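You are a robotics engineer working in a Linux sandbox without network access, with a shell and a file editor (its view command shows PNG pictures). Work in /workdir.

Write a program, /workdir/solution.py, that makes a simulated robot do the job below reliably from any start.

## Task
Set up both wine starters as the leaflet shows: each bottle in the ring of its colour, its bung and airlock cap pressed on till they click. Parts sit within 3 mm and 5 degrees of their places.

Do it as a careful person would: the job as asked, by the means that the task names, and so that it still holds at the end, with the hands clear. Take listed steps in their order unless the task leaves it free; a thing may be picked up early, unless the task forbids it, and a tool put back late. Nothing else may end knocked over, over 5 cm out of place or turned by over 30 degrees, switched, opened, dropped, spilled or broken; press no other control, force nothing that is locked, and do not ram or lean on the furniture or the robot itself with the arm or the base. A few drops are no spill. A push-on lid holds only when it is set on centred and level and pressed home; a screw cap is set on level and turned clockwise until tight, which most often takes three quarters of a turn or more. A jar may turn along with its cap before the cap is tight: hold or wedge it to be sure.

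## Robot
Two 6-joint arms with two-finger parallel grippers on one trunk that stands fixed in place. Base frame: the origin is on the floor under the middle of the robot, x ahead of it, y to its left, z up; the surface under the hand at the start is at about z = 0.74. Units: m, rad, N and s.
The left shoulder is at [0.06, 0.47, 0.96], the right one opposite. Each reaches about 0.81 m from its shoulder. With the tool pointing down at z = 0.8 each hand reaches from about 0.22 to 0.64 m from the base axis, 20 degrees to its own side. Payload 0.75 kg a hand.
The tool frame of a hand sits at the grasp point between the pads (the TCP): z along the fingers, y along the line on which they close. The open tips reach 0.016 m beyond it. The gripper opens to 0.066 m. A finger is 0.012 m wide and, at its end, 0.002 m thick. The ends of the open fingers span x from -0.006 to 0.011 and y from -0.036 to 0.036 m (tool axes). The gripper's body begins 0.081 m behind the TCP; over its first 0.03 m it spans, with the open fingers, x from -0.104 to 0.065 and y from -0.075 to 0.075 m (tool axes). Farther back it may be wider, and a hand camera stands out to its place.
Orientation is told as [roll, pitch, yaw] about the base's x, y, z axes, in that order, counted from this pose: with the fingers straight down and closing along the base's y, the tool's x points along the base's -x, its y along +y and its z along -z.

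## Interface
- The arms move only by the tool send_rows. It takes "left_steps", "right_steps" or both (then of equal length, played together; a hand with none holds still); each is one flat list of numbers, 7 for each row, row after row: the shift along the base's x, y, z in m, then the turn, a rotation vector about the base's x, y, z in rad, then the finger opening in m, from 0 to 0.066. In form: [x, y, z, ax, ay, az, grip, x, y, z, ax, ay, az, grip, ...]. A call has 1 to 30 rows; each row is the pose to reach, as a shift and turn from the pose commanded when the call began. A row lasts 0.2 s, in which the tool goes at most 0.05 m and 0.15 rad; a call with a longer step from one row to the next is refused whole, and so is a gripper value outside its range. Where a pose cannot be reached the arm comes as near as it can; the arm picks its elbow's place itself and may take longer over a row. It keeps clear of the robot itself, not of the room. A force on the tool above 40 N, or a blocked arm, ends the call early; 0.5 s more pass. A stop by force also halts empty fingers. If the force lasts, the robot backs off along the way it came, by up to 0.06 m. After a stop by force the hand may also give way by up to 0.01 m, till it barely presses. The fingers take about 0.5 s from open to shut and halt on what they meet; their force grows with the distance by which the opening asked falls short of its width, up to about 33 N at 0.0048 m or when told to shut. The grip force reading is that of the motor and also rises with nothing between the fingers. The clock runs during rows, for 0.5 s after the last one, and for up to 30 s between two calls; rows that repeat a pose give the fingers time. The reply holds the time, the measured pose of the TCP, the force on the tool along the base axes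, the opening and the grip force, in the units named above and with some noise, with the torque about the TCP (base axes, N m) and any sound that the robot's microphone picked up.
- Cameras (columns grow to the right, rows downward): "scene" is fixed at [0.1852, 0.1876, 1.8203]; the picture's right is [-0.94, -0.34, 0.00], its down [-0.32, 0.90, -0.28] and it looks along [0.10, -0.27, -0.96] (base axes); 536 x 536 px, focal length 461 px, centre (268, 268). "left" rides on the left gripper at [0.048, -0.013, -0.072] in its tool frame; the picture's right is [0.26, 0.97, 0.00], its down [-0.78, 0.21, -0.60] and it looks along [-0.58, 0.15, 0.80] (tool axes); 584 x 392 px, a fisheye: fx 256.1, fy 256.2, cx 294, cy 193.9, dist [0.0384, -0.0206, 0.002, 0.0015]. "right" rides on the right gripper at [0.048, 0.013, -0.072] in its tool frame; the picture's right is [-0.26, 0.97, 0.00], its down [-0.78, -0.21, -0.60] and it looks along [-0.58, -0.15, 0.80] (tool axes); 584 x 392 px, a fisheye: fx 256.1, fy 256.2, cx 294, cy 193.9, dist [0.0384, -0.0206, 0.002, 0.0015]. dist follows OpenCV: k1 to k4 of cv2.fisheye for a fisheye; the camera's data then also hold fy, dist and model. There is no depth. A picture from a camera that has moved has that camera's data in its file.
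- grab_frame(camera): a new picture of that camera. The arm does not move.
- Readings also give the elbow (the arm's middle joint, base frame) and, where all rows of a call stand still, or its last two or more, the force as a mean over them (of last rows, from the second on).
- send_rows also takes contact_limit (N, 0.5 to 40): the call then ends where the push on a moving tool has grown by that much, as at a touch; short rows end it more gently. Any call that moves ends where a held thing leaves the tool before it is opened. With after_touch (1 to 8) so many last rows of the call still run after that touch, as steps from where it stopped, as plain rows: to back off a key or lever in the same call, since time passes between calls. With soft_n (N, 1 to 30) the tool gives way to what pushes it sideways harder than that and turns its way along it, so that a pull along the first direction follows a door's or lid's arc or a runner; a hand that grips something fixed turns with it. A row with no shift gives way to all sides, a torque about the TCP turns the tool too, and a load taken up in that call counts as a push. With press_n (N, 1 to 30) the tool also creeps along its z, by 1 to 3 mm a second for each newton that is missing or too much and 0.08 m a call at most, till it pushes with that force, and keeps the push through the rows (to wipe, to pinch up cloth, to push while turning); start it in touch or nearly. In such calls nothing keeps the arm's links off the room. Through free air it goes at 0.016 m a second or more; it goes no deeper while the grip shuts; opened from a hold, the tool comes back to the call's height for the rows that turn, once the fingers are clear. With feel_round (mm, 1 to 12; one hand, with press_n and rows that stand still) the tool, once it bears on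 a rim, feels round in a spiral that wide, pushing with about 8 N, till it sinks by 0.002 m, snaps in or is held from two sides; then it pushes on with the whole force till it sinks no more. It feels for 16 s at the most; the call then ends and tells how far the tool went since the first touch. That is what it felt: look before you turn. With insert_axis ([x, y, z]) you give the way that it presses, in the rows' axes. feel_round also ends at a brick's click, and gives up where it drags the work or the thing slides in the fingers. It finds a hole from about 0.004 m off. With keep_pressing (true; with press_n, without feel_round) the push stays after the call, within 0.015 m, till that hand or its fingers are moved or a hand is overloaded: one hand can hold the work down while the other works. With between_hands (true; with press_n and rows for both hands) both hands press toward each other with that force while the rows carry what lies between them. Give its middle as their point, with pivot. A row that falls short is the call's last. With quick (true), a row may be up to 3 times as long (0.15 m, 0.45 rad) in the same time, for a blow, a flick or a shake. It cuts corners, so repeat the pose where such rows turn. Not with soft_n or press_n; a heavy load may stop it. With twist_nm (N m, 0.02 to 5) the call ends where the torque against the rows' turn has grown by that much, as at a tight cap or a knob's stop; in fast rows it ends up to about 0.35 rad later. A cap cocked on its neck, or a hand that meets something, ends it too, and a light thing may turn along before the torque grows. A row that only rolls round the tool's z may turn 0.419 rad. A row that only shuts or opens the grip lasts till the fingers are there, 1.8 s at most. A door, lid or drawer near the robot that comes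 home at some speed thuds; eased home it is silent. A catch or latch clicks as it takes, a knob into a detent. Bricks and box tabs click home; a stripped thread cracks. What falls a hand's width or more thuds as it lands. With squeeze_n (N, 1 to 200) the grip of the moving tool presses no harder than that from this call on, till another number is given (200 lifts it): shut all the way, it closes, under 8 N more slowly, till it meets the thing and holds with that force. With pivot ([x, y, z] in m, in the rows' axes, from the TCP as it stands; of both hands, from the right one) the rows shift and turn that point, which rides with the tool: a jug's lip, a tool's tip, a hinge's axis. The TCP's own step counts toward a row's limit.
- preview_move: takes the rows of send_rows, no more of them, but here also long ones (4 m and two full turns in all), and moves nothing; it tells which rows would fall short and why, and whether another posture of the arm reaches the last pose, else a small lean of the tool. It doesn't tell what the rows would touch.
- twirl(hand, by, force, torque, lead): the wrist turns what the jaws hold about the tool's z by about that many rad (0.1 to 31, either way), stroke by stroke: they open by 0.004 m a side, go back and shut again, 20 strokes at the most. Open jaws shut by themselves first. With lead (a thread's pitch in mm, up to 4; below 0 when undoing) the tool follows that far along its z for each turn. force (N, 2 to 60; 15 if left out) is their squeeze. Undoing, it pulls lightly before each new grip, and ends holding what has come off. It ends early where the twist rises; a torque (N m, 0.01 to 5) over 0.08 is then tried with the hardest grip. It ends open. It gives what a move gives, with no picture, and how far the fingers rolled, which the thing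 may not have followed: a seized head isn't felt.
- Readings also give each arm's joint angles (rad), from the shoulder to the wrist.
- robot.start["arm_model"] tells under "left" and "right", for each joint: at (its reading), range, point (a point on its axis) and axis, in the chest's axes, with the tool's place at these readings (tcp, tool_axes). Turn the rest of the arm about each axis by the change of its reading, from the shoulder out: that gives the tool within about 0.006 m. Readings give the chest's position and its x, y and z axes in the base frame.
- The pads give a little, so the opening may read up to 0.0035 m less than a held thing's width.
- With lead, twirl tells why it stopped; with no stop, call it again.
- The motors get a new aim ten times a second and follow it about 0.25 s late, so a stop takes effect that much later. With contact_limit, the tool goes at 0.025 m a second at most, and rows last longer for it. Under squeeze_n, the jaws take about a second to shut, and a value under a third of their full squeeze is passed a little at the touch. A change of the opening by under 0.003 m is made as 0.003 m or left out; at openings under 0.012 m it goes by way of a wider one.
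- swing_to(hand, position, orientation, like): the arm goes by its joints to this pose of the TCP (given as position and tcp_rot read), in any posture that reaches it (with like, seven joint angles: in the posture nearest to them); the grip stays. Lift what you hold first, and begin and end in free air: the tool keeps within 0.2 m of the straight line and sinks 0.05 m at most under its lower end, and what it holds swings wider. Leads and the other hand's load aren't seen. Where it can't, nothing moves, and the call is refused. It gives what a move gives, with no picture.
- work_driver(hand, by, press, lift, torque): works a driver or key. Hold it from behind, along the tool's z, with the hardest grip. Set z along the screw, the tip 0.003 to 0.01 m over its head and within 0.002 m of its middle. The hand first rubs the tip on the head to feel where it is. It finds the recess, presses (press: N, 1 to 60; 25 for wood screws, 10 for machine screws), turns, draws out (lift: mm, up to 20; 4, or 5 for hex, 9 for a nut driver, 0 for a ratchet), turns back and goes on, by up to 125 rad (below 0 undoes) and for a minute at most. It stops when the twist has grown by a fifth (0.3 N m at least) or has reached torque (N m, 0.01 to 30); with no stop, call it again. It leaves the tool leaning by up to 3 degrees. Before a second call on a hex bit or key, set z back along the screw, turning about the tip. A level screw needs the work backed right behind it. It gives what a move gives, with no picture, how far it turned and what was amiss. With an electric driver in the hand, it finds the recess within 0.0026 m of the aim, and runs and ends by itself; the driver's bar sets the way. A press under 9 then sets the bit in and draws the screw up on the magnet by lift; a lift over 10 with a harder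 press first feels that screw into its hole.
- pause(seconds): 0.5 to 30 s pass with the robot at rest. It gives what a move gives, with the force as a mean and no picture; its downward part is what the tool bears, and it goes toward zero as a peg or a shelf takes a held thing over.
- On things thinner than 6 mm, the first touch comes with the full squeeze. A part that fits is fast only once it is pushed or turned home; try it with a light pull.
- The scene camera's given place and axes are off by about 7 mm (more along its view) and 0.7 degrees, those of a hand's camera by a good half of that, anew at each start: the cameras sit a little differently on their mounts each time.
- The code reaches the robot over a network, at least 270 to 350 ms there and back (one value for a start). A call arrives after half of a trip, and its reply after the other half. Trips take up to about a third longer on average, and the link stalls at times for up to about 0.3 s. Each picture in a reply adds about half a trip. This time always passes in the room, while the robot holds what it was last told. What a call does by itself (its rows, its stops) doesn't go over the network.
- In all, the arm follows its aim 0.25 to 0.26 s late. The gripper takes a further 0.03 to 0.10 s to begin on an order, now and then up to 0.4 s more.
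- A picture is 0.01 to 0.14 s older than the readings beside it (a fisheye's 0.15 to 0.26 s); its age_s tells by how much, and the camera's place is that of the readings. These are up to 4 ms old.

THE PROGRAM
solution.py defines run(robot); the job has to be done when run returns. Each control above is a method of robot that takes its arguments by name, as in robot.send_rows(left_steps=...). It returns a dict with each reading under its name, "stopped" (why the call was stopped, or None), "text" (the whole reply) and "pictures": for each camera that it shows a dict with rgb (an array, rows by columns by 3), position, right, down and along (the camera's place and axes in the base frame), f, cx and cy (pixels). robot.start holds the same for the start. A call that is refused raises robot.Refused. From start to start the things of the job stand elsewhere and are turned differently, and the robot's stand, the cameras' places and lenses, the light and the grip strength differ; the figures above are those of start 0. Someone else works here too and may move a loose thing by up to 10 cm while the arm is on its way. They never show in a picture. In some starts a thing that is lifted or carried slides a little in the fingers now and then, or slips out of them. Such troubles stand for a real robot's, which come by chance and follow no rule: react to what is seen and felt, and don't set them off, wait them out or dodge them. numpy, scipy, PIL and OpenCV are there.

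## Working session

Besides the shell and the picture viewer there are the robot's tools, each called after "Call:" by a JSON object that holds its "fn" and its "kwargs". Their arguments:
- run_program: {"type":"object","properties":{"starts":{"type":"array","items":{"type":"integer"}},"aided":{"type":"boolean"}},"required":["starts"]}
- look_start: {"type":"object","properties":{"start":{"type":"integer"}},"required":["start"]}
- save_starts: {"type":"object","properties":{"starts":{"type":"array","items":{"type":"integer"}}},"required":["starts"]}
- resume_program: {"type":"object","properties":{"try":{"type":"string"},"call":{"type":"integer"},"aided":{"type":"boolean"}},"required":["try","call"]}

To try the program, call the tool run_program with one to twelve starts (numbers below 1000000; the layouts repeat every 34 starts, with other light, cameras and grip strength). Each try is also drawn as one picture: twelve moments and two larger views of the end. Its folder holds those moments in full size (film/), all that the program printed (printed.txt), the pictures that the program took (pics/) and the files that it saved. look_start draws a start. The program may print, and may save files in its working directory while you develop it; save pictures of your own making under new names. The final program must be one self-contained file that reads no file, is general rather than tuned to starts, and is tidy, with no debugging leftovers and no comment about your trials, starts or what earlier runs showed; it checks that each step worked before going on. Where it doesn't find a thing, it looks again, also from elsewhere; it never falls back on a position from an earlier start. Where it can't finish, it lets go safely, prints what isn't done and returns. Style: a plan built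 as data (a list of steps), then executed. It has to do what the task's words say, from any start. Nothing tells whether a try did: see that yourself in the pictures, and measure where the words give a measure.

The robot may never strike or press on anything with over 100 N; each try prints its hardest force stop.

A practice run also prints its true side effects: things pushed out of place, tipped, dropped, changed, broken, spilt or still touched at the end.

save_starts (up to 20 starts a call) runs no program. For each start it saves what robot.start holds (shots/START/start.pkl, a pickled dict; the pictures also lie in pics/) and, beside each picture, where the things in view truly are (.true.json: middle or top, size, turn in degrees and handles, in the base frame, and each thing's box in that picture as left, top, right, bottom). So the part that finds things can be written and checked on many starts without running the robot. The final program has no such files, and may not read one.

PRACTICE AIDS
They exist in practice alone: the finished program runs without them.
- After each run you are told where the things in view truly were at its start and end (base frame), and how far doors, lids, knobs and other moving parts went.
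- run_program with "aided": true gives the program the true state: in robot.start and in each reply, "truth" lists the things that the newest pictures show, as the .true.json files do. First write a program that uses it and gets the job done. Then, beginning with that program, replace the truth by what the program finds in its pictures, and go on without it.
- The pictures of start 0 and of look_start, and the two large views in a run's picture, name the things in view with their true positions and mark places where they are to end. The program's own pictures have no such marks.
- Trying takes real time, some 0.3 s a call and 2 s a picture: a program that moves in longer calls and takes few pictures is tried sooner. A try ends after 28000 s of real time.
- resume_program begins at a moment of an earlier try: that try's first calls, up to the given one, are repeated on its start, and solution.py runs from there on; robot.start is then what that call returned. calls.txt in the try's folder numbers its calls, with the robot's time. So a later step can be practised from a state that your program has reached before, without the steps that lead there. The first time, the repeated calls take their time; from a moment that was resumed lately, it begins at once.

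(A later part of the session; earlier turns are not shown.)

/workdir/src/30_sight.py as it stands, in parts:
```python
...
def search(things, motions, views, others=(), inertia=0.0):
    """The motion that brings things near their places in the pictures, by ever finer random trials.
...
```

View /workdir/runs/027_start25/film.png

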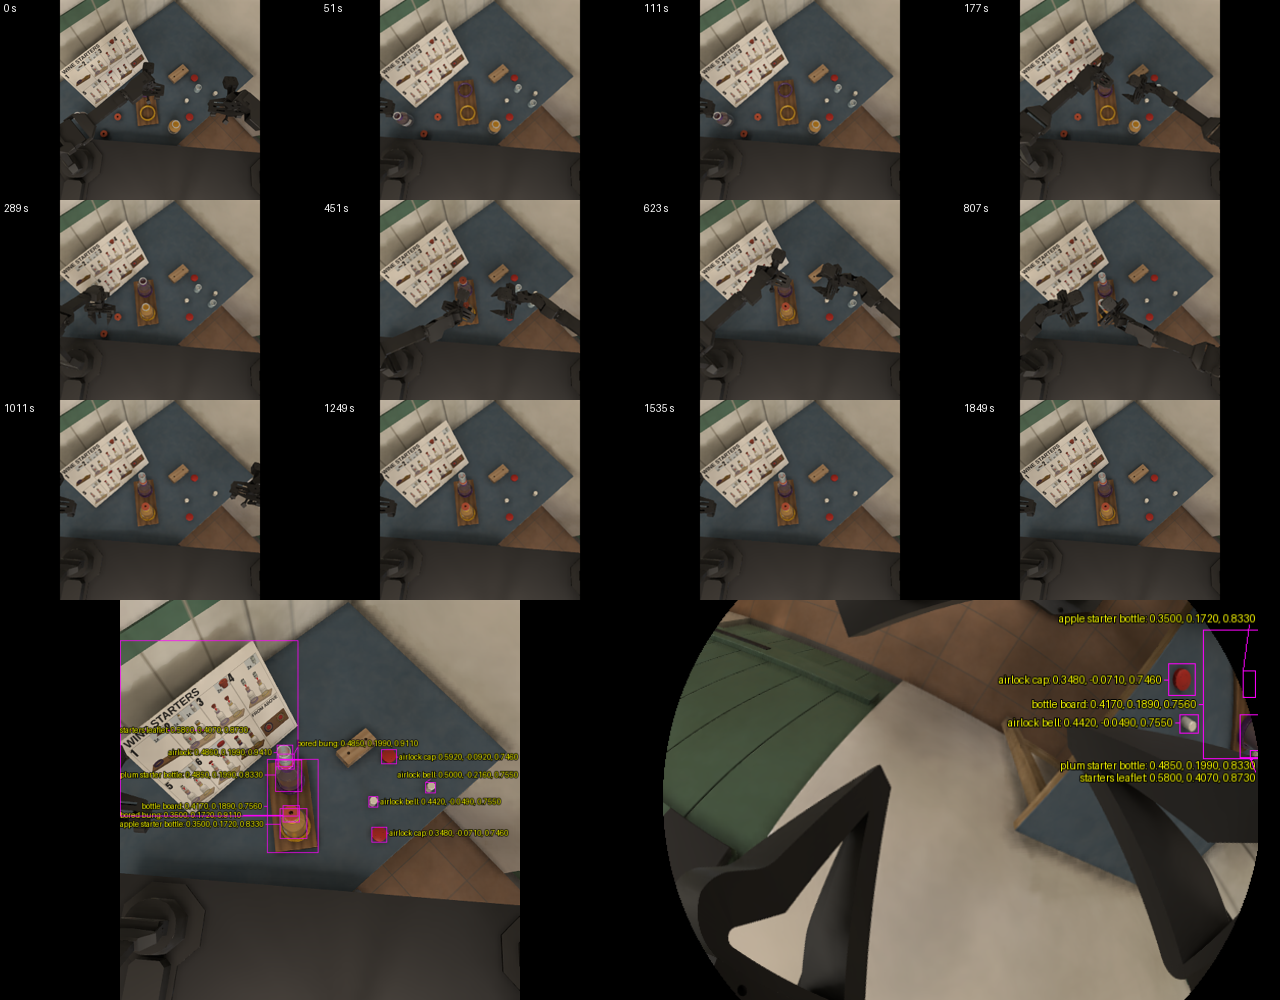

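```bash
cd /workdir; awk -F'[][ ]' '$2>=360 && $2<=513' runs/027_start25/trace.txt | cut -c1-190 | grep -v "step miss" | head -230
```

```text
[360 630s]   choose
[360 630s]   move cost 2.0 seats
[360 630s] PICK airlock right cost 0.4 pitch 55 [ 427.  -184.4  738.2]
[366 644s]     fit 64 airlock:1.3
[366 644s]   found [ 423.1 -180.7  737.4] tilt1.4
[369 649s]     fit 65 airlock:1.7
[369 649s]   found [ 426.9 -186.3  739.4] tilt3.6
[372 653s]     fit 66 airlock:1.5
[372 653s]   found [ 427.5 -186.6  740.4] tilt2.5
[377 660s]     fit 67 airlock:1.4
[377 660s]   hold True pad-on-part h58.0 r3.2 tilt6.9 gap33.6 true [ 1.3 -6.   1.6] tilt 0
[380 665s]     fit 68 airlock:1.3
[380 665s]   hold True pad-on-part h57.7 r2.6 tilt6.5 gap33.6 true [ 0.5 -5.6  1.1] tilt 0
[380 665s]   seat
[384 682s]   watch
[387 688s]     fit 69 airlock:1.7
[387 688s]   hold True pad-on-part h57.9 r3.8 tilt0.9 gap33.6 true [ 1.5 -6.1  2. ] tilt 6
[387 688s]   approach
[387 688s]   before  [ 0.2  0.7 50.4] ang0.7
[390 690s]     fit 70 airlock:1.7/0.7 apple bottle:0.0/2.2 bung:0.1/1.8
[390 690s]   measure [ 3.7 -8.7 48. ] ang1.6 pad-on-part h57.8 r3.9 tilt1.3 gap33.6 seat tilt0.3 offset [ 3.2 -0.9 -5.3]
[390 690s]      airlock TRUE [-1. -2. 76.] err [ 4.6 -7.5 -3.5]
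[391 694s]   before  [-0.9  0.2 42. ] ang0.3
[394 695s]     fit 71 airlock:1.4/0.7 apple bottle:0.0/2.2 bung:0.2/1.6
[394 695s]   measure [-0.   1.5 42.7] ang1.1 pad-on-part h57.6 r3.3 tilt0.7 gap33.6 seat tilt0.4 offset [ 2.6 -0.5 -5.1]
[394 695s]      airlock TRUE [-5.  8. 70.] err [ 4.9 -6.9 -2.8]
[394 695s]   enter
[395 698s]       step [-1.8  1.1 33. ] ang0.2 load 0 fz 2 gap 33.6
[396 699s]       step [-1.1 -1.2 31. ] ang0.6 load 0 fz -2 gap 33.6
[397 700s]       step [-0.1 -0.2 32.3] ang0.3 load 0 fz -4 gap 33.6
[397 700s]   before  [-0.1 -0.2 32.3] ang0.3
[400 701s]     fit 72 airlock:1.4/0.9 apple bottle:0.0/2.3 bung:0.2/1.8
[400 701s]   measure [ 0.6  0.5 34.6] ang1.8 pad-on-part h57.3 r3.0 tilt1.1 gap33.6 seat tilt0.7 offset [ 4.2 -0.8 -5.8]
[400 701s]      airlock TRUE [-4.  8. 62.] err [ 4.3 -7.9 -2.9]
[401 704s]       step [ 0.8 -0.5 32.8] ang1.3 load 0 fz -1 gap 33.6
[402 705s]       step [ 1.1  1.4 32.4] ang1.4 load 0 fz 1 gap 33.6
[403 706s]       step [ 0.5 -0.4 30.4] ang0.8 load 0 fz -1 gap 33.6
[404 708s]       step [ 0.4  0.1 31.3] ang0.9 load 0 fz -2 gap 33.6
[405 709s]       step [-0.5 -0.3 26.6] ang1.0 load 0 fz 5 gap 33.6
[406 710s]       step [-0.5  1.5 27. ] ang1.3 load 0 fz 2 gap 33.6
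[407 711s]       step [-0.3  0.9 26.7] ang1.2 load 0 fz 3 gap 33.6
[408 713s]       step [ 0.   1.1 26.6] ang1.3 load 0 fz 6 gap 33.6
[410 716s]       step [-1.  -0.3 32.7] ang0.1 load 0 fz 0 gap 33.6
[411 717s]       step [ 1.3  0.1 33.5] ang0.4 load 0 fz 1 gap 33.6
[412 719s]       step [ 0.1 -1.1 31.8] ang0.3 load 0 fz -0 gap 33.6
[413 720s]       step [-0.  -0.7 32.3] ang0.3 load 0 fz -3 gap 33.6
[413 720s]   before  [-0.  -0.7 32.3] ang0.3
[416 721s]     fit 73 airlock:1.4/1.2 apple bottle:0.0/2.2 bung:0.1/1.8
[416 721s]   measure [ 0.4 -1.2 33. ] ang1.0 pad-on-part h56.7 r3.7 tilt0.6 gap33.6 seat tilt0.8 offset [ 6.5 -0.8 -8.5]
[416 721s]      airlock TRUE [-5.  7. 60.] err [ 5.9 -8.2 -2.5]
[417 724s]       step [ 0.8 -0.2 30.4] ang0.9 load 0 fz -2 gap 33.6
[418 725s]       step [ 1.6  0.6 36.1] ang1.1 load 0 fz -4 gap 33.6
[419 726s]       step [ 0.2 -0.6 27.2] ang0.0 load 0 fz -1 gap 33.6
[420 728s]       step [ 0.3  0.5 32.2] ang0.2 load 0 fz -5 gap 33.6
[421 729s]       step [ 1.3 -0.6 29. ] ang0.4 load 0 fz 4 gap 33.6
[422 730s]       step [-0.7 -0.7 27.1] ang0.2 load 0 fz -1 gap 33.6
[423 732s]       step [-0.5  1.6 27. ] ang0.5 load 0 fz -0 gap 33.6
[424 733s]       step [ 0.2  2.  26.7] ang0.6 load 0 fz 5 gap 33.6
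[425 734s]       step [-0.1  1.8 26.6] ang0.7 load 0 fz 4 gap 33.6
[427 737s]       step [-2.3 -0.3 35.2] ang0.3 load 0 fz -1 gap 33.6
[428 738s]       step [-2.4  1.3 36.2] ang0.7 load 0 fz 2 gap 33.6
[429 740s]       step [-1.4  0.9 32.4] ang0.4 load 0 fz 2 gap 33.6
[430 741s]       step [ 0.1 -0.8 31.5] ang0.2 load 0 fz -3 gap 33.6
[430 741s]   before  [ 0.1 -0.8 31.5] ang0.2
[433 742s]     fit 74 airlock:1.3/1.2 apple bottle:0.0/2.2 bung:0.2/1.6
[433 742s]   measure [ 1.1 -0.6 32.7] ang0.8 pad-on-part h56.6 r4.0 tilt0.1 gap33.6 seat tilt1.0 offset [ 7.  -1.7 -9.2]
[433 742s]      airlock TRUE [-4.  8. 60.] err [ 5.4 -8.3 -2.8]
[434 745s]       step [ 1.3 -0.7 32.3] ang0.5 load 0 fz -2 gap 33.6
[435 746s]       step [ 1.4 -0.7 29.5] ang0.4 load 0 fz -3 gap 33.6
[436 748s]       step [ 0.3  0.6 30.4] ang0.4 load 0 fz -3 gap 33.6
[437 749s]       step [ 0.1 -0.2 30.8] ang0.4 load 0 fz -0 gap 33.6
[438 750s]       step [-1.3 -0.3 28.4] ang0.2 load 0 fz 2 gap 33.6
[439 751s]       step [-0.6  1.2 27.4] ang0.3 load 0 fz -1 gap 33.6
[440 753s]       step [ 0.6  1.9 27.2] ang0.5 load 0 fz 2 gap 33.6
[441 754s]       step [ 0.8  2.3 27.1] ang0.8 load 0 fz 6 gap 33.6
[442 755s]       step [ 0.5  2.  27.1] ang0.9 load 0 fz 5 gap 33.6
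[443 757s]   before  [-0.  -0.7 31.2] ang0.2
[446 758s]     fit 75 airlock:1.4/1.1 apple bottle:0.0/2.1 bung:0.2/1.7
[446 758s]   measure [-1.2 -0.  31.4] ang0.4 pad-on-part h56.1 r4.4 tilt1.3 gap33.6 seat tilt1.0 offset [ 7.2 -1.9 -8.3]
[446 758s]      airlock TRUE [-5.  9. 58.] err [ 4.4 -8.  -2.1]
[447 761s]       step [-0.3  0.4 32.1] ang0.2 load 0 fz -2 gap 33.6
[448 762s]       step [-0.1 -0.7 27.1] ang0.4 load 0 fz 2 gap 33.6
[449 764s]       step [-0.1 -0.8 26.8] ang0.4 load 0 fz 2 gap 33.6
[450 765s]       step [ 0.2  0.3 26.7] ang0.2 load 0 fz 4 gap 33.6
[451 766s]       step [ 0.7  1.1 26.7] ang0.1 load 0 fz 2 gap 33.6
[453 769s]       step [ 1.3  0.6 37.2] ang0.6 load 0 fz 1 gap 33.6
[454 770s]       step [ 0.6 -0.8 33.3] ang0.2 load 0 fz 3 gap 33.6
[454 770s]   before  [ 0.6 -0.8 33.3] ang0.2
[457 772s]     fit 76 airlock:1.4/1.2 apple bottle:0.0/2.1 bung:0.2/1.7
[457 772s]   measure [-0.3 -1.9 32.5] ang1.4 pad-on-part h55.8 r4.5 tilt2.5 gap33.6 seat tilt1.1 offset [ 7.4 -2.5 -7.8]
[457 772s]      airlock TRUE [-4.  7. 60.] err [ 4.6 -7.1 -3. ]
[458 774s]       step [-0.7  0.2 32.7] ang1.1 load 0 fz -0 gap 33.6
[459 776s]       step [-1.4  0.7 30.6] ang1.2 load 0 fz 0 gap 33.6
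[460 777s]       step [ 0.4 -1.1 30.2] ang1.3 load 0 fz 0 gap 33.6
[461 778s]       step [ 0.7  0.  32.1] ang0.9 load 0 fz -3 gap 33.6
[462 779s]       step [-0.1  0.5 32.2] ang0.9 load 0 fz -1 gap 33.6
[463 781s]       step [ 0.8  0.2 30.9] ang0.8 load 0 fz 3 gap 33.6
[464 782s]       step [ 0.9  0.  27.7] ang1.0 load 0 fz 3 gap 33.6
[465 783s]       step [ 1.5  0.5 26.5] ang0.9 load 0 fz 6 gap 33.6
[466 784s]       step [ 1.   0.6 26.4] ang0.9 load 0 fz 1 gap 33.6
[467 786s]       step [ 1.   0.6 26.4] ang0.9 load 0 fz 6 gap 33.6
[468 787s]       step [ 0.9  0.4 26.4] ang1.2 load 0 fz 4 gap 33.6
[469 789s]   before  [ 0.5 -0.2 35. ] ang0.4
[472 790s]     fit 77 airlock:1.5/1.2 apple bottle:0.0/2.2 bung:0.2/1.7
[472 790s]   measure [ 0.6 -1.1 35.5] ang0.8 pad-on-part h55.5 r4.5 tilt2.0 gap33.6 seat tilt1.3 offset [ 7.5 -3.5 -8. ]
[472 790s]      airlock TRUE [-4.  8. 63.] err [ 5.  -7.3 -3. ]
[473 793s]       step [ 0.5 -1.2 32.3] ang1.0 load 0 fz -1 gap 33.6
[474 794s]       step [ 1.1  0.1 34.2] ang0.5 load 0 fz 1 gap 33.6
[475 795s]       step [ 0.4 -0.1 29.3] ang1.0 load 0 fz -2 gap 33.6
[476 797s]       step [-0.6  0.2 28.9] ang1.1 load 0 fz -3 gap 33.6
[477 798s]       step [-0.5  1.2 33.7] ang0.6 load 0 fz -1 gap 33.6
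[478 799s]       step [ 0.7 -0.2 33. ] ang0.6 load 0 fz 1 gap 33.6
[479 800s]       step [ 0.8  0.1 31.5] ang0.5 load 0 fz 2 gap 33.6
[480 802s]       step [-0.2 -0.4 30.1] ang0.8 load 0 fz 0 gap 33.6
[481 803s]       step [-0.7  0.3 28.4] ang0.9 load 0 fz -1 gap 33.6
[482 804s]       step [-0.7  0.1 26.6] ang1.1 load 0 fz 0 gap 33.6
[483 805s]       step [-0.1  0.6 26.5] ang0.9 load 0 fz 2 gap 33.6
[484 807s]       step [-0.1  0.9 26.7] ang0.8 load 0 fz 3 gap 33.6
[485 808s]       step [ 0.   0.8 26.6] ang0.8 load 0 fz 5 gap 33.6
[487 811s]       step [-1.2  1.6 38.4] ang0.3 load 0 fz -2 gap 33.6
[488 812s]       step [ 1.2 -0.3 34. ] ang0.4 load 0 fz 3 gap 33.6
[489 813s]       step [-0.5  0.3 33. ] ang0.6 load 0 fz 0 gap 33.6
[489 813s]   before  [-0.5  0.3 33. ] ang0.6
[492 815s]     fit 78 airlock:1.5/1.2 apple bottle:0.0/2.2 bung:0.1/1.7
[492 815s]   measure [-1.2 -0.4 32.7] ang1.7 pad-on-part h55.4 r4.5 tilt2.8 gap33.6 seat tilt1.5 offset [ 7.5 -3.8 -8.4]
[492 815s]      airlock TRUE [-5.  9. 60.] err [ 4.9 -7.3 -2.9]
[493 817s]       step [ 0.2  1.1 34.7] ang1.0 load 0 fz 3 gap 33.6
[494 819s]       step [ 0.3  0.8 34.2] ang1.1 load 0 fz 1 gap 33.6
[495 820s]       step [ 0.3 -0.3 31.7] ang1.3 load 0 fz 4 gap 33.6
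[496 821s]       step [ 0.7 -1.2 29. ] ang1.3 load 0 fz 4 gap 33.6
[497 822s]       step [ 0.5 -0.8 26.4] ang1.5 load 0 fz 1 gap 33.6
[498 824s]       step [ 1.2  0.4 26.3] ang1.1 load 0 fz 6 gap 33.6
[499 825s]       step [ 1.5  1.3 25.4] ang0.8 load 0 fz 4 gap 33.8
[499 825s]   finish
[499 825s]   press
[500 826s]       step [ 1.3  0.3 25. ] ang1.0 load 0 fz 4 gap 33.6
[501 827s]       step [ 0.9  0.4 24.7] ang1.0 load -3 fz 8 gap 33.6
[502 829s]       step [-0.2 -1.2 17. ] ang1.9 load -6 fz 9 gap 33.6
[503 830s]       step [ 0.5 -0.3 13.1] ang1.9 load -6 fz 8 gap 33.8
[504 831s]       step [ 0.1 -0.   8.2] ang2.2 load -6 fz 10 gap 33.6
[505 832s]       step [0.3 0.5 6.2] ang2.1 load -6 fz 11 gap 33.6
[506 834s]       step [-0.1  0.3  6.1] ang2.3 load -6 fz 7 gap 33.6
[506 834s]   let_go
[508 837s]    !! {'heard': 'thud'}
[512 842s]     fit 79 airlock:0.6/0.2 apple bottle:2.1/2.1 bung:2.0/1.9
[512 842s] TROUBLE in conclude : the airlock does not sit right on the bung
[512 842s] survey
[512 842s]   withdraw
```

```bash
cd /workdir/dev; cat fv2.py; H=60 python3 fv2.py 027_start25:66p 027_start25:66 027_start25:67p 027_start25:67 027_start25:72p 027_start25:72
```

```text
"""fv2.py run:fit[p] ... : tiles centred on the first thing, half-size in mm by env H"""
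from fv import *
import os
H=float(os.environ.get('H',50))*1e-3; ims=[]; cache={}
for a in sys.argv[1:]:
    run,f=a.split(':')
    if run not in cache: cache={run:rawload(run)}
    L=cache[run]; T,O,V=rebuild(L,int(f.strip('p')))
    for v in V:
        c=T[0].middle; half=int(np.clip(H/S.norm(c-v.pose.p)*256,20,190))
        im=cv2.resize(draw(v,[] if 'p' in f else T,[t for t in O+T if not(T[0].name=='bell' and t.name=='airlock')],z=200/half,crop=c,half=half),(400,400))
        if v.pose.R[2,1]>0: im=np.ascontiguousarray(im[::-1,::-1])
        cv2.putText(im,f'{a} #{v.index}',(4,16),0,.5,(255,255,0),1); ims.append(im)
n=4 if len(ims)>3 else len(ims); ims+=[0*ims[0]]*(-len(ims)%n)
cv2.imwrite('/workdir/v/m.png',np.vstack([np.hstack(ims[i:i+n]) for i in range(0,len(ims),n)]))
```

```bash
cd /workdir; for r in 18 23; do echo == $r; grep -n "PICK airlock\|hold \|airlock TRUE\|TROUBLE\|accept\|fit.*airlock" runs/027_start$r/trace.txt | awk '/PICK airlock/{p=1} /PICK bell/{p=0} p' | cut -c1-150 | head -60; done
```

```text
== 18
220:[324 585s] PICK airlock right cost 0.4 pitch 55 [ 415.7 -363.   739.3]
221:[329 597s]     fit 42 airlock:1.5
223:[332 601s]     fit 43 airlock:1.6
225:[335 606s]     fit 44 airlock:1.6
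229:[340 613s]     fit 45 airlock:1.7
230:[340 613s]   hold True pad-on-part h54.3 r2.3 tilt1.8 gap33.9 true [-8.4 -3.2 -1.4] tilt 0
231:[343 618s]     fit 46 airlock:1.6
232:[343 618s]   hold True pad-on-part h54.1 r2.6 tilt1.2 gap33.9 true [-8.8 -3.4 -0.9] tilt 1
235:[351 648s]     fit 47 airlock:1.5
236:[351 648s]   hold True pad-on-part h55.8 r0.3 tilt3.3 gap33.9 true [-7.5  0.2 -0. ] tilt 1
239:[354 650s]     fit 48 airlock:1.5/1.3 plum bottle:0.0/2.2 bung:0.1/1.6
241:[354 650s]      airlock TRUE [ 0.  4. 72.] err [  4.5 -15.    0.9]
243:[358 654s]     fit 49 airlock:1.5/1.3 plum bottle:0.0/2.2 bung:0.1/1.5
245:[358 654s]      airlock TRUE [-5. 16. 66.] err [  5.4 -14.9   0.3]
251:[364 661s]     fit 50 airlock:1.6/1.2 plum bottle:0.0/2.2 bung:0.0/1.5
253:[364 661s]      airlock TRUE [-5. 15. 57.] err [  5.3 -14.8  -0.7]
260:[373 672s]     fit 51 airlock:1.6/1.2 plum bottle:0.0/2.2 bung:0.0/1.4
262:[373 672s]      airlock TRUE [-5. 15. 58.] err [  4.5 -14.4  -0.2]
275:[388 691s]     fit 52 airlock:1.5/1.3 plum bottle:0.0/2.3 bung:0.0/1.7
277:[388 691s]      airlock TRUE [-1. 14. 60.] err [  4.6 -14.1   0.2]
285:[398 703s]     fit 53 airlock:1.5/1.3 plum bottle:0.0/2.3 bung:0.1/1.5
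287:[398 703s]      airlock TRUE [-4. 14. 58.] err [  4.2 -13.7  -0.3]
298:[411 719s]     fit 54 airlock:1.5/1.3 plum bottle:0.0/2.2 bung:0.0/1.5
300:[411 719s]      airlock TRUE [-4. 14. 58.] err [  3.7 -12.5   0.2]
316:[429 742s]     fit 55 airlock:1.5/1.4 plum bottle:0.0/2.2 bung:0.1/1.5
318:[429 742s]      airlock TRUE [-3. 12. 57.] err [  3.3 -11.9   0.3]
329:[442 758s]     fit 56 airlock:1.4/1.3 plum bottle:0.0/2.3 bung:0.1/1.7
331:[442 758s]      airlock TRUE [-2. 11. 59.] err [  3.  -10.8  -0.5]
343:[456 776s]     fit 57 airlock:1.4/1.4 plum bottle:0.0/2.1 bung:0.0/1.8
345:[456 776s]      airlock TRUE [-3. 12. 60.] err [  3.  -11.5  -0.6]
353:[464 788s] TROUBLE in enter : the airlock does not go into the bung
357:[467 795s]   hold True pad-on-part h53.5 r3.1 tilt2.5 gap33.6 true [-6.5  2.2 -2.3] tilt 2
368:[527 915s] PICK airlock left cost 0.3 pitch 27 [322.  135.2 739.8]
369:[531 928s]     fit 58 airlock:1.8
371:[534 932s]     fit 59 airlock:1.6
373:[537 937s]     fit 60 airlock:1.4
376:[541 943s]     fit 61 airlock:1.4
377:[541 943s]   hold True pad-on-part h57.4 r0.5 tilt1.5 gap34.6 true [-9.2 -0.7 -0.2] tilt 1
378:[544 948s]     fit 62 airlock:1.4
379:[544 948s]   hold True pad-on-part h57.4 r0.7 tilt1.5 gap34.6 true [-8.7 -0.8  0.3] tilt 1
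382:[550 965s]     fit 63 airlock:1.3
383:[550 965s]   hold True pad-on-part h57.5 r0.6 tilt0.5 gap34.6 true [-8.9 -1.2  0.4] tilt 1
386:[553 967s]     fit 64 airlock:1.3/1.7 plum bottle:1.2/2.3 bung:1.0/1.9
388:[553 967s]      airlock TRUE [-1.  1. 73.] err [ 0.6 -1.   1.6]
390:[557 972s]     fit 65 airlock:1.3/1.8 plum bottle:1.4/2.4 bung:0.9/1.9
392:[557 972s]      airlock TRUE [ 0.  0. 65.] err [ 0.7 -0.7  1.3]
397:[562 977s]     fit 66 airlock:1.2/1.7 plum bottle:1.7/2.4 bung:0.7/1.9
399:[562 977s]      airlock TRUE [-1.  1. 56.] err [ 1.6 -0.9  1.2]
418:[583 1005s]     fit 67 airlock:1.8/1.4 plum bottle:1.4/2.4 bung:0.8/2.0
420:[583 1005s]   accept
423:[584 1012s] PICK airlock right cost 0.6 pitch 27 [ 259.5 -414.3  737.7]
424:[589 1025s]     fit 68 airlock:1.9
426:[592 1030s]     fit 69 airlock:1.7
428:[595 1034s]     fit 70 airlock:1.3
432:[600 1042s]     fit 71 airlock:1.2
433:[600 1042s]   hold True pad-on-part h55.8 r1.2 tilt1.4 gap33.9 true [-7.7 -0.5  0.7] tilt 1
435:[602 1048s] TROUBLE in advance : the right arm was stopped in row 9 (right hand): the held thing left the tool; the commanded pose is now the meas
439:[604 1049s]   hold False pad-on-part h55.8 r1.2 tilt1.7 gap0.0 
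445:[657 1152s] PICK airlock right cost 0.6 pitch 55 [ 292.2 -428.2  756.3]
446:[661 1165s]     fit 72 airlock:1.3
== 23
219:[323 554s] PICK airlock right cost 0.4 pitch 55 [ 474.7 -167.8  738.7]
220:[328 568s]     fit 43 airlock:1.3
222:[331 572s]     fit 44 airlock:1.6
224:[334 576s]     fit 45 airlock:1.2
233:[344 589s]     fit 46 airlock:1.3
234:[344 589s]   hold True pad-on-part h56.8 r0.8 tilt7.3 gap33.4 true [-1. -5.  1.] tilt 1
235:[347 594s]     fit 47 airlock:1.3
236:[347 594s]   hold True pad-on-part h56.9 r1.4 tilt7.5 gap33.4 true [-1.1 -4.2  1.5] tilt 1
239:[354 618s]     fit 48 airlock:1.4
240:[354 618s]   hold True pad-on-part h56.7 r0.7 tilt0.6 gap33.4 true [ 3.  -7.5  2.5] tilt 8
243:[357 620s]     fit 49 airlock:1.4/1.2 plum bottle:0.0/2.2 bung:0.0/1.8
245:[357 620s]      airlock TRUE [-2. -3. 75.] err [ 10.5 -13.9   2.5]
247:[361 625s]     fit 50 airlock:1.6/1.3 plum bottle:0.0/2.3 bung:0.0/1.8
249:[361 625s]      airlock TRUE [-11.  14.  65.] err [ 10.8 -15.1   1.4]
258:[370 634s]     fit 51 airlock:1.5/1.2 plum bottle:0.0/2.3 bung:0.0/1.8
260:[370 634s]      airlock TRUE [-10.  15.  56.] err [ 11.4 -15.1   0.4]
270:[382 648s]     fit 52 airlock:1.5/1.2 plum bottle:0.0/2.2 bung:0.1/1.6
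272:[382 648s]      airlock TRUE [-11.  16.  61.] err [ 10.5 -14.3  -0.9]
290:[402 672s]     fit 53 airlock:1.4/1.4 plum bottle:0.0/2.3 bung:0.1/1.6
292:[402 672s]      airlock TRUE [-9. 15. 60.] err [ 11.  -13.9  -0.8]
303:[415 687s]     fit 54 airlock:1.5/1.4 plum bottle:0.0/2.3 bung:0.0/1.8
305:[415 687s]      airlock TRUE [-10.  14.  55.] err [ 10.  -14.   -0.2]
317:[429 704s]     fit 55 airlock:1.5/1.4 plum bottle:0.0/2.3 bung:0.0/1.6
319:[429 704s]      airlock TRUE [-9. 13. 59.] err [ 10.8 -13.4  -0.8]
328:[440 716s]     fit 56 airlock:1.5/1.4 plum bottle:0.0/2.3 bung:0.0/1.6
330:[440 716s]      airlock TRUE [-10.  15.  60.] err [ 11.4 -15.2  -1. ]
341:[453 731s]     fit 57 airlock:1.2/1.3 plum bottle:0.0/2.2 bung:0.0/1.6
343:[453 731s]      airlock TRUE [-10.  14.  59.] err [ 12.2 -14.5  -0.4]
360:[472 754s]     fit 58 airlock:1.6/1.3 plum bottle:0.0/2.3 bung:0.0/1.6
362:[472 754s]      airlock TRUE [-10.  15.  57.] err [ 12.2 -15.3  -0.3]
369:[479 765s] TROUBLE in enter : the airlock does not go into the bung
373:[482 771s]   hold True pad-on-part h55.3 r1.4 tilt4.5 gap33.4 true [ 4.3 -5.9  2.1] tilt 3
385:[537 872s] PICK airlock right cost 0.5 pitch 55 [ 592.2 -136.9  739.9]
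386:[541 888s]     fit 59 airlock:1.4
388:[544 893s]     fit 60 airlock:1.7
390:[547 897s]     fit 61 airlock:1.5
396:[554 907s]     fit 62 airlock:1.8
397:[554 907s]   hold True pad-on-part h53.5 r4.1 tilt2.0 gap34.0 true [ 4.2 -7.8 -1.2] tilt 1
398:[557 911s]     fit 63 airlock:1.7
399:[557 911s]   hold True pad-on-part h53.6 r4.1 tilt2.3 gap34.0 true [ 4.3 -7.5 -1.4] tilt 1
402:[563 929s]     fit 64 airlock:1.6
403:[563 929s]   hold True pad-on-part h53.7 r3.9 tilt0.7 gap34.0 true [ 5.5 -3.3 -0. ] tilt 2
406:[566 931s]     fit 65 airlock:1.6/1.3 plum bottle:0.0/1.8 bung:2.0/1.8
408:[566 931s]      airlock TRUE [ 3.  2. 76.] err [ 0.5 -0.1 -0.5]
410:[570 935s]     fit 66 airlock:1.6/1.4 plum bottle:0.0/1.7 bung:1.6/1.9
412:[570 935s]      airlock TRUE [-1.  1. 65.] err [ 0.6 -0.2  0.2]
418:[576 942s]     fit 67 airlock:1.6/1.7 plum bottle:0.5/1.8 bung:1.8/2.0
420:[576 942s]      airlock TRUE [ 0.  0. 57.] err [ 0.3 -0.1 -0.2]
437:[595 966s]     fit 68 airlock:1.4/1.7 plum bottle:2.3/1.7 bung:0.9/1.1
439:[595 966s]   accept
442:[596 971s] PICK airlock left cost 8.3 pitch 65 [405.9  86.5 757.7]
443:[602 995s]     fit 69 airlock:1.4
445:[605 1000s]     fit 70 airlock:1.4
447:[608 1004s]     fit 71 airlock:1.3
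450:[612 1009s]     fit 72 airlock:1.5
451:[612 1009s]   hold True pad-on-part h55.9 r0.6 tilt90.8 gap34.7 true [ 2.2 -3.1 -0.5] tilt 90
452:[615 1013s]     fit 73 airlock:1.5
453:[615 1013s]   hold True pad-on-part h55.9 r0.7 tilt90.6 gap34.7 true [ 2.1 -4.1 -0.6] tilt 90
456:[622 1037s]     fit 74 airlock:1.6
457:[622 1037s]   hold True pad-on-part h56.0 r0.5 tilt0.3 gap34.7 true [ 2.4 -6.9  1.9] tilt 1
```

View /workdir/v/m.png

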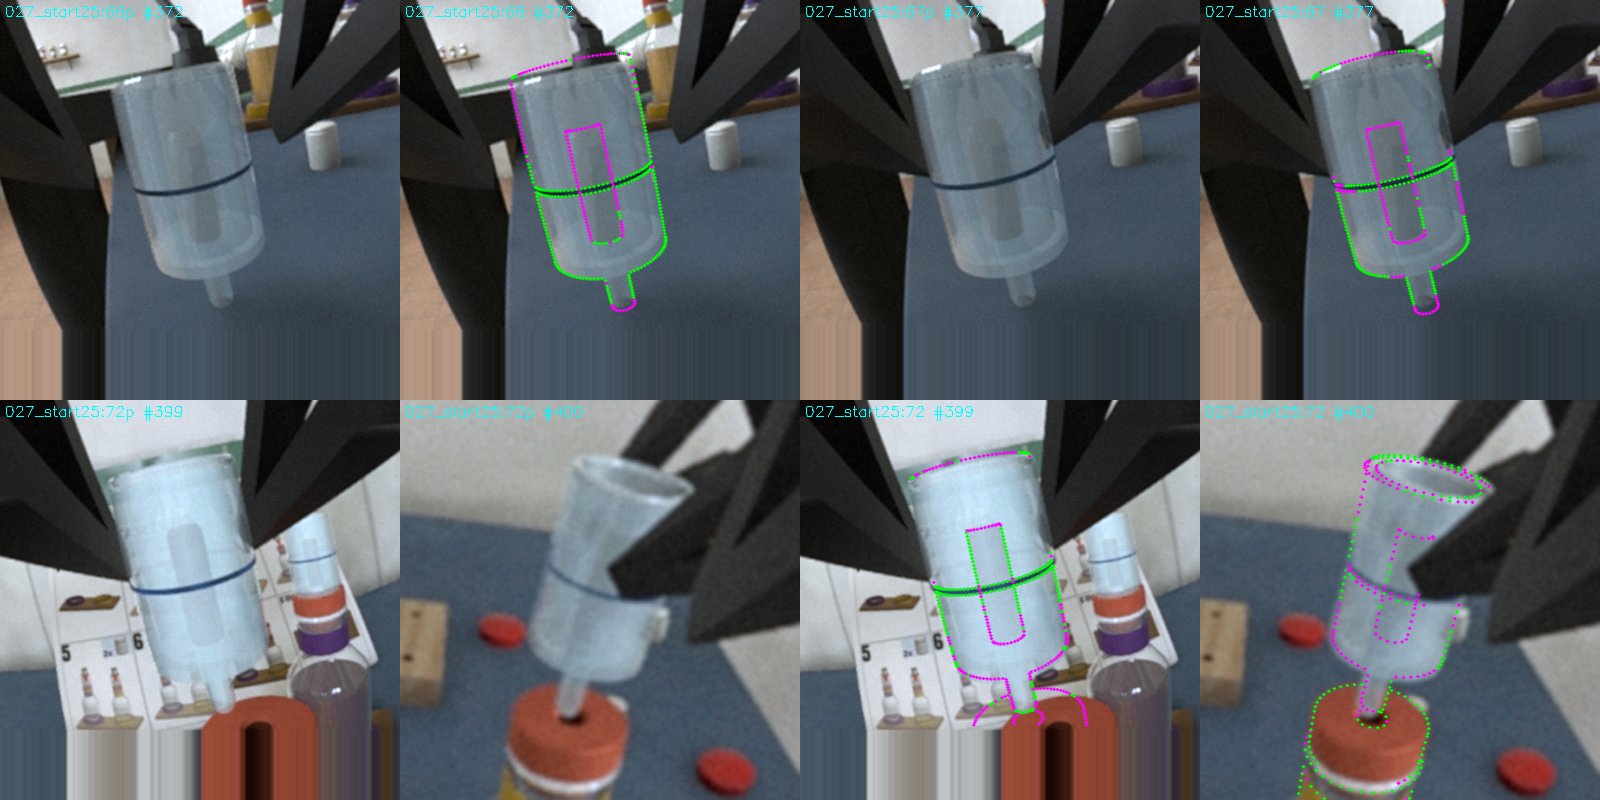

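```bash
cd /workdir/dev; H=75 python3 fv2.py 027_start25:70p 027_start25:70 027_start18:48p 027_start18:48 027_start23:49p 027_start23:49
```

```text
(no output)
```

View /workdir/v/m.png

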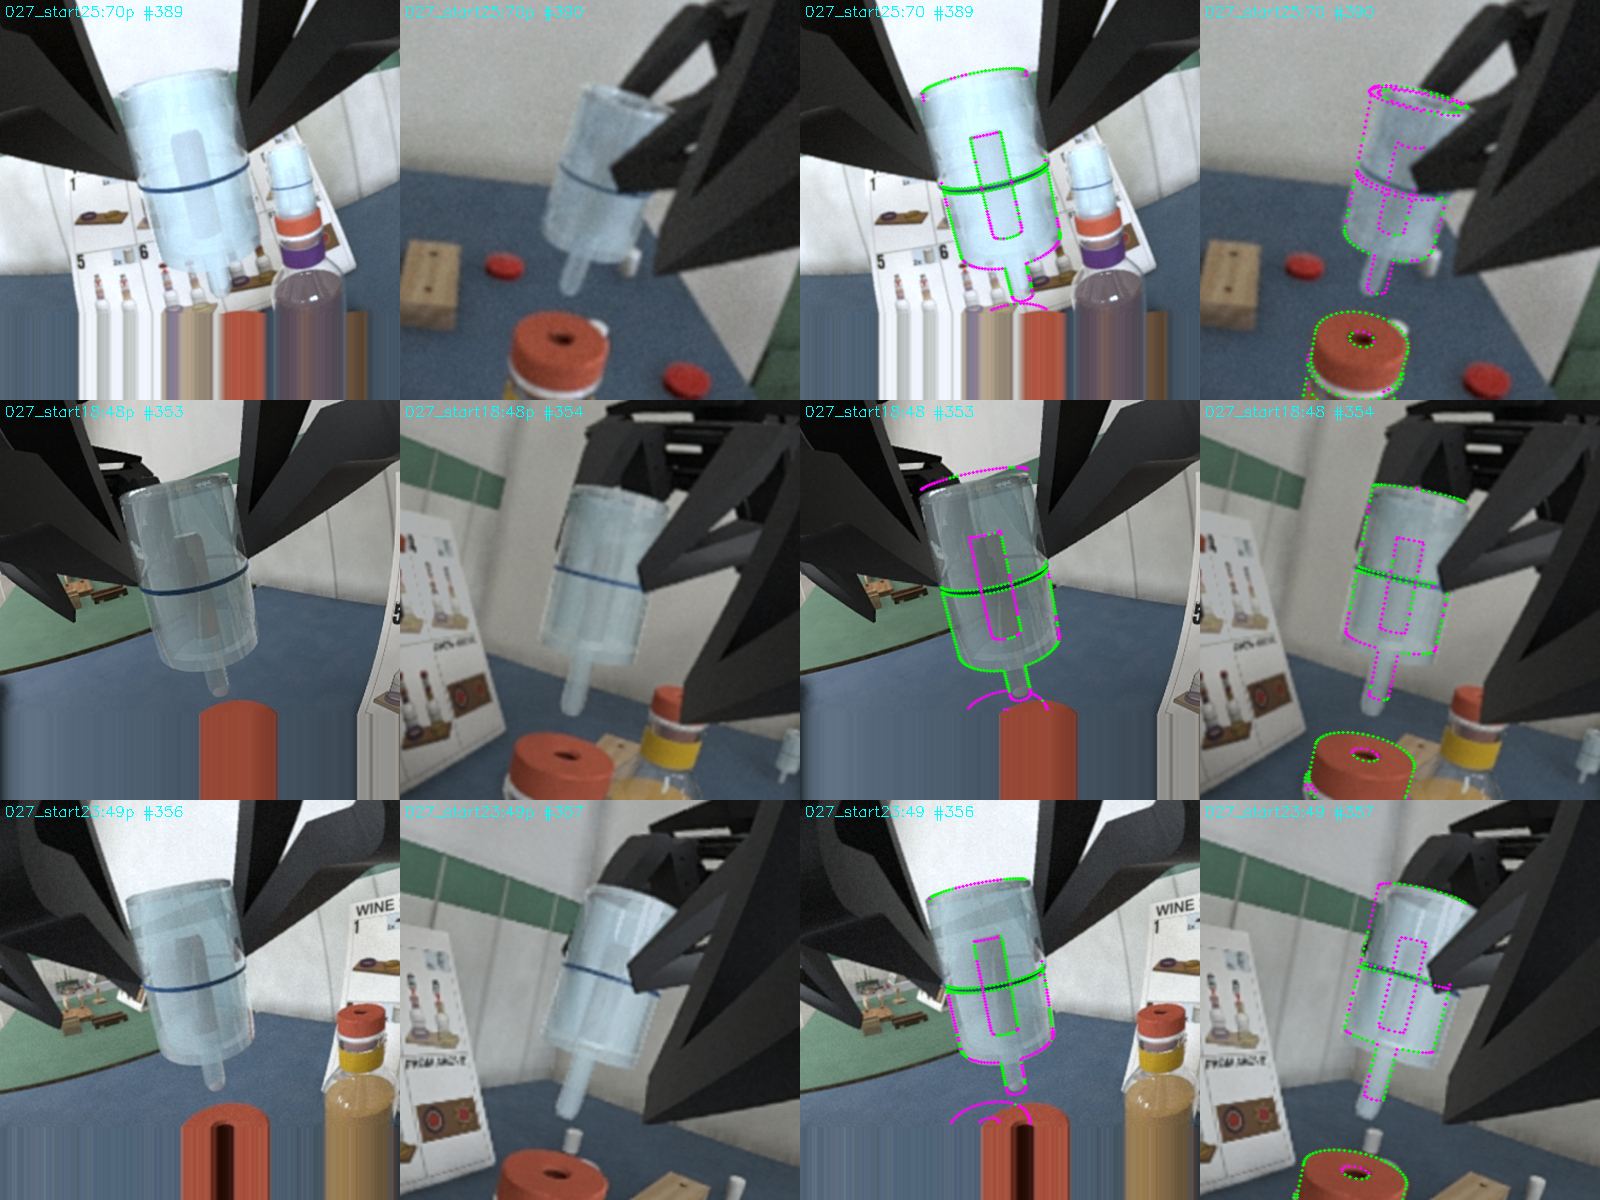

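```bash
cd /workdir/dev; cat > q5.py <<'E'
import re,glob,sys,collections,numpy as np
R=collections.defaultdict(list)
for f in sorted(sum((glob.glob(f'/workdir/runs/{r}*/trace.txt') for r in sys.argv[1:]),[])):
    cur=None
    for l in open(f):
        m=re.search(r'PICK (.*?) (left|right) cost (\S+) pitch (\d+)',l)
        if m: cur=dict(name=m.group(1).split()[-1],pitch=int(m.group(4)),n=0,err=None,own=None,run=f.split('/')[3])
        if cur and '  measure' in l: cur['n']+=1
        if cur and 'err [' in l: cur['err']=np.array(l.split('err [')[1].split(']')[0].split(),float)
        m=re.search(r'fit \d+ .*:(\d\.\d)/(\d\.\d)$',l.strip())
        if cur and m and l.count(':')>1 and cur['n']==2: cur['own']=float(m.group(1))
        if cur and cur['n'] and ('let_go' in l or 'TROUBLE' in l): R[cur['name'],cur['pitch']].append(cur); cur=None
for k in sorted(R):
    print(k,' '.join(f"{c['n']-2}"+(f"({np.hypot(*c['err'][:2]):.1f},o{c['own']})" if c['err'] is not None else f"(o{c['own']})") for c in R[k]))
E
python3 q5.py 022 024 027
```

```text
('airlock', 27) 1(1.4,o1.0) 1(1.4,o0.7) 1(1.5,o0.6) 1(1.5,o1.1) 1(1.2,o1.6) 1(1.8,o1.0) 1(0.6,o1.3) 1(1.6,o0.7) 1(1.0,o0.9) 1(1.7,o1.1) 1(1.8,o0.7) 1(1.7,o1.1) 1(1.0,o1.0) 1(2.6,o0.8) 1(0.9,o0.6)
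('airlock', 35) 1(0.9,o1.5) 1(2.1,o1.2) 1(2.1,o0.7) 1(1.7,o0.9) 1(0.9,o1.2) 1(1.0,o1.1)
('airlock', 44) 1(2.9,o0.6) 1(1.4,o1.9) 1(0.7,o1.7) 1(1.1,o1.7) 1(0.7,o1.3) 1(0.8,o1.6) 1(1.6,o0.7)
('airlock', 55) 1(2.6,o1.1) 1(1.7,o1.2) 1(0.8,o1.8) 1(0.3,o1.7) 6(1.9,o1.3) 8(11.9,o0.0) 1(0.7,o1.0) 8(19.6,o0.0) 1(0.3,o1.8) 7(8.8,o0.2)
('airlock', 65) 1(0.4,o1.8)
('bell', 35) 1(0.7,o1.4) 1(0.8,o1.6) 1(0.5,o1.4) 1(0.8,o1.4) 1(0.5,o1.5) 1(0.9,o1.5) 1(0.3,o1.3) 1(0.8,o1.3) 1(0.3,o1.0) 1(0.7,o1.4) 1(0.5,o1.3) 1(1.0,o1.5) 1(0.5,o1.1) 1(1.0,o1.5) 1(0.7,o1.4) 1(0.4,o1.4) 1(0.3,o1.5) 1(0.6,o1.4) 1(0.7,o1.6) 1(1.3,o1.6) 1(0.6,o1.5)
('bell', 44) 1(1.8,o0.8) 1(1.0,o1.2) 1(0.6,o1.2) 1(0.2,o1.1) 1(1.4,o1.5) 1(0.5,o1.6) 1(1.0,o1.3)
('bell', 55) 1(1.1,o0.7) 1(0.9,o1.3) 1(1.5,o1.2) 1(0.6,o1.5) 1(1.3,o1.4) 1(0.3,o1.4)
('bottle', 18) 1(o1.9) 1(o1.9) 1(o1.0) 1(o2.0) 1(o1.6) 1(o1.9) 1(o1.5) 1(o1.7) 1(o1.6) 1(o1.5)
('bottle', 27) 1(o0.2) 1(o0.0) 1(o0.0) 1(o0.3) 1(o0.9) 1(o0.0) 1(o1.6) 1(o0.0) 1(o0.2) 1(o0.0) 1(o1.5)
('bottle', 35) 1(o0.0) 1(o0.0) 1(o0.0) 1(o0.0) 1(o0.0)
('bottle', 44) 1(o0.0) 1(o0.0) 1(o0.0) 1(o0.0) 1(o0.0)
('bottle', 55) 1(o0.0) 1(o0.0) 1(o0.0)
('bottle', 65) 1(o0.0) 1(o0.0)
('bung', 27) 1(0.9,o2.0)
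('bung', 35) 1(1.0,o1.9) 1(0.5,o2.3) 1(0.9,o1.9) 1(1.4,o2.3) 1(0.9,o2.0) 1(1.5,o2.2) 1(0.7,o2.0) 1(0.5,o2.2) 1(0.1,o2.2) 1(0.8,o2.2) 1(0.6,o1.9) 1(0.6,o2.2) 1(1.1,o1.9) 1(0.3,o2.5) 1(0.9,o2.1) 1(0.7,o2.0) 1(0.4,o2.0) 1(0.5,o2.1) 1(0.5,o2.2) 1(0.9,o1.9) 1(0.8,o2.4) 1(0.8,o2.0) 1(0.4,o2.2) 1(1.1,o2.0)
('bung', 40) 1(0.5,o1.6)
('bung', 44) 1(0.9,o1.9) 1(1.1,o1.8)
('bung', 55) 1(0.4,o2.1) 1(0.9,o2.0) 1(1.5,o1.9) 1(0.4,o1.9) 1(0.6,o1.7) 1(0.5,o2.1) 1(0.8,o2.0) 1(1.5,o1.9)
('cap', 27) 1(1.2,o0.0) 1(1.6,o0.0) 1(1.1,o0.0) 1(1.4,o0.0) 1(0.7,o0.0)
('cap', 35) 1(1.2,o0.0) 1(0.6,o0.0) 1(0.2,o0.0) 1(0.4,o0.0) 1(1.0,o0.0) 0(1.1,o0.0) 1(0.4,o0.0) 1(0.8,o0.0) 1(0.6,o0.0) 1(0.7,o0.0) 1(0.7,o0.0) 1(0.8,o0.0) 1(0.4,o0.0) 1(0.5,o0.0) 1(0.9,o0.0)
('cap', 44) 1(0.9,o0.4) 1(1.4,o0.4) 1(0.4,o0.6) 1(1.1,o0.0) 1(0.4,o0.4) 1(0.8,o0.4) 1(1.2,o0.0) 1(1.7,o0.4) 1(0.4,o0.0) 1(0.6,o0.0) 1(1.7,o0.0) 1(1.2,o0.0)
('cap', 55) 1(0.5,o0.0) 1(1.1,o0.0) 1(0.8,o0.0)
```

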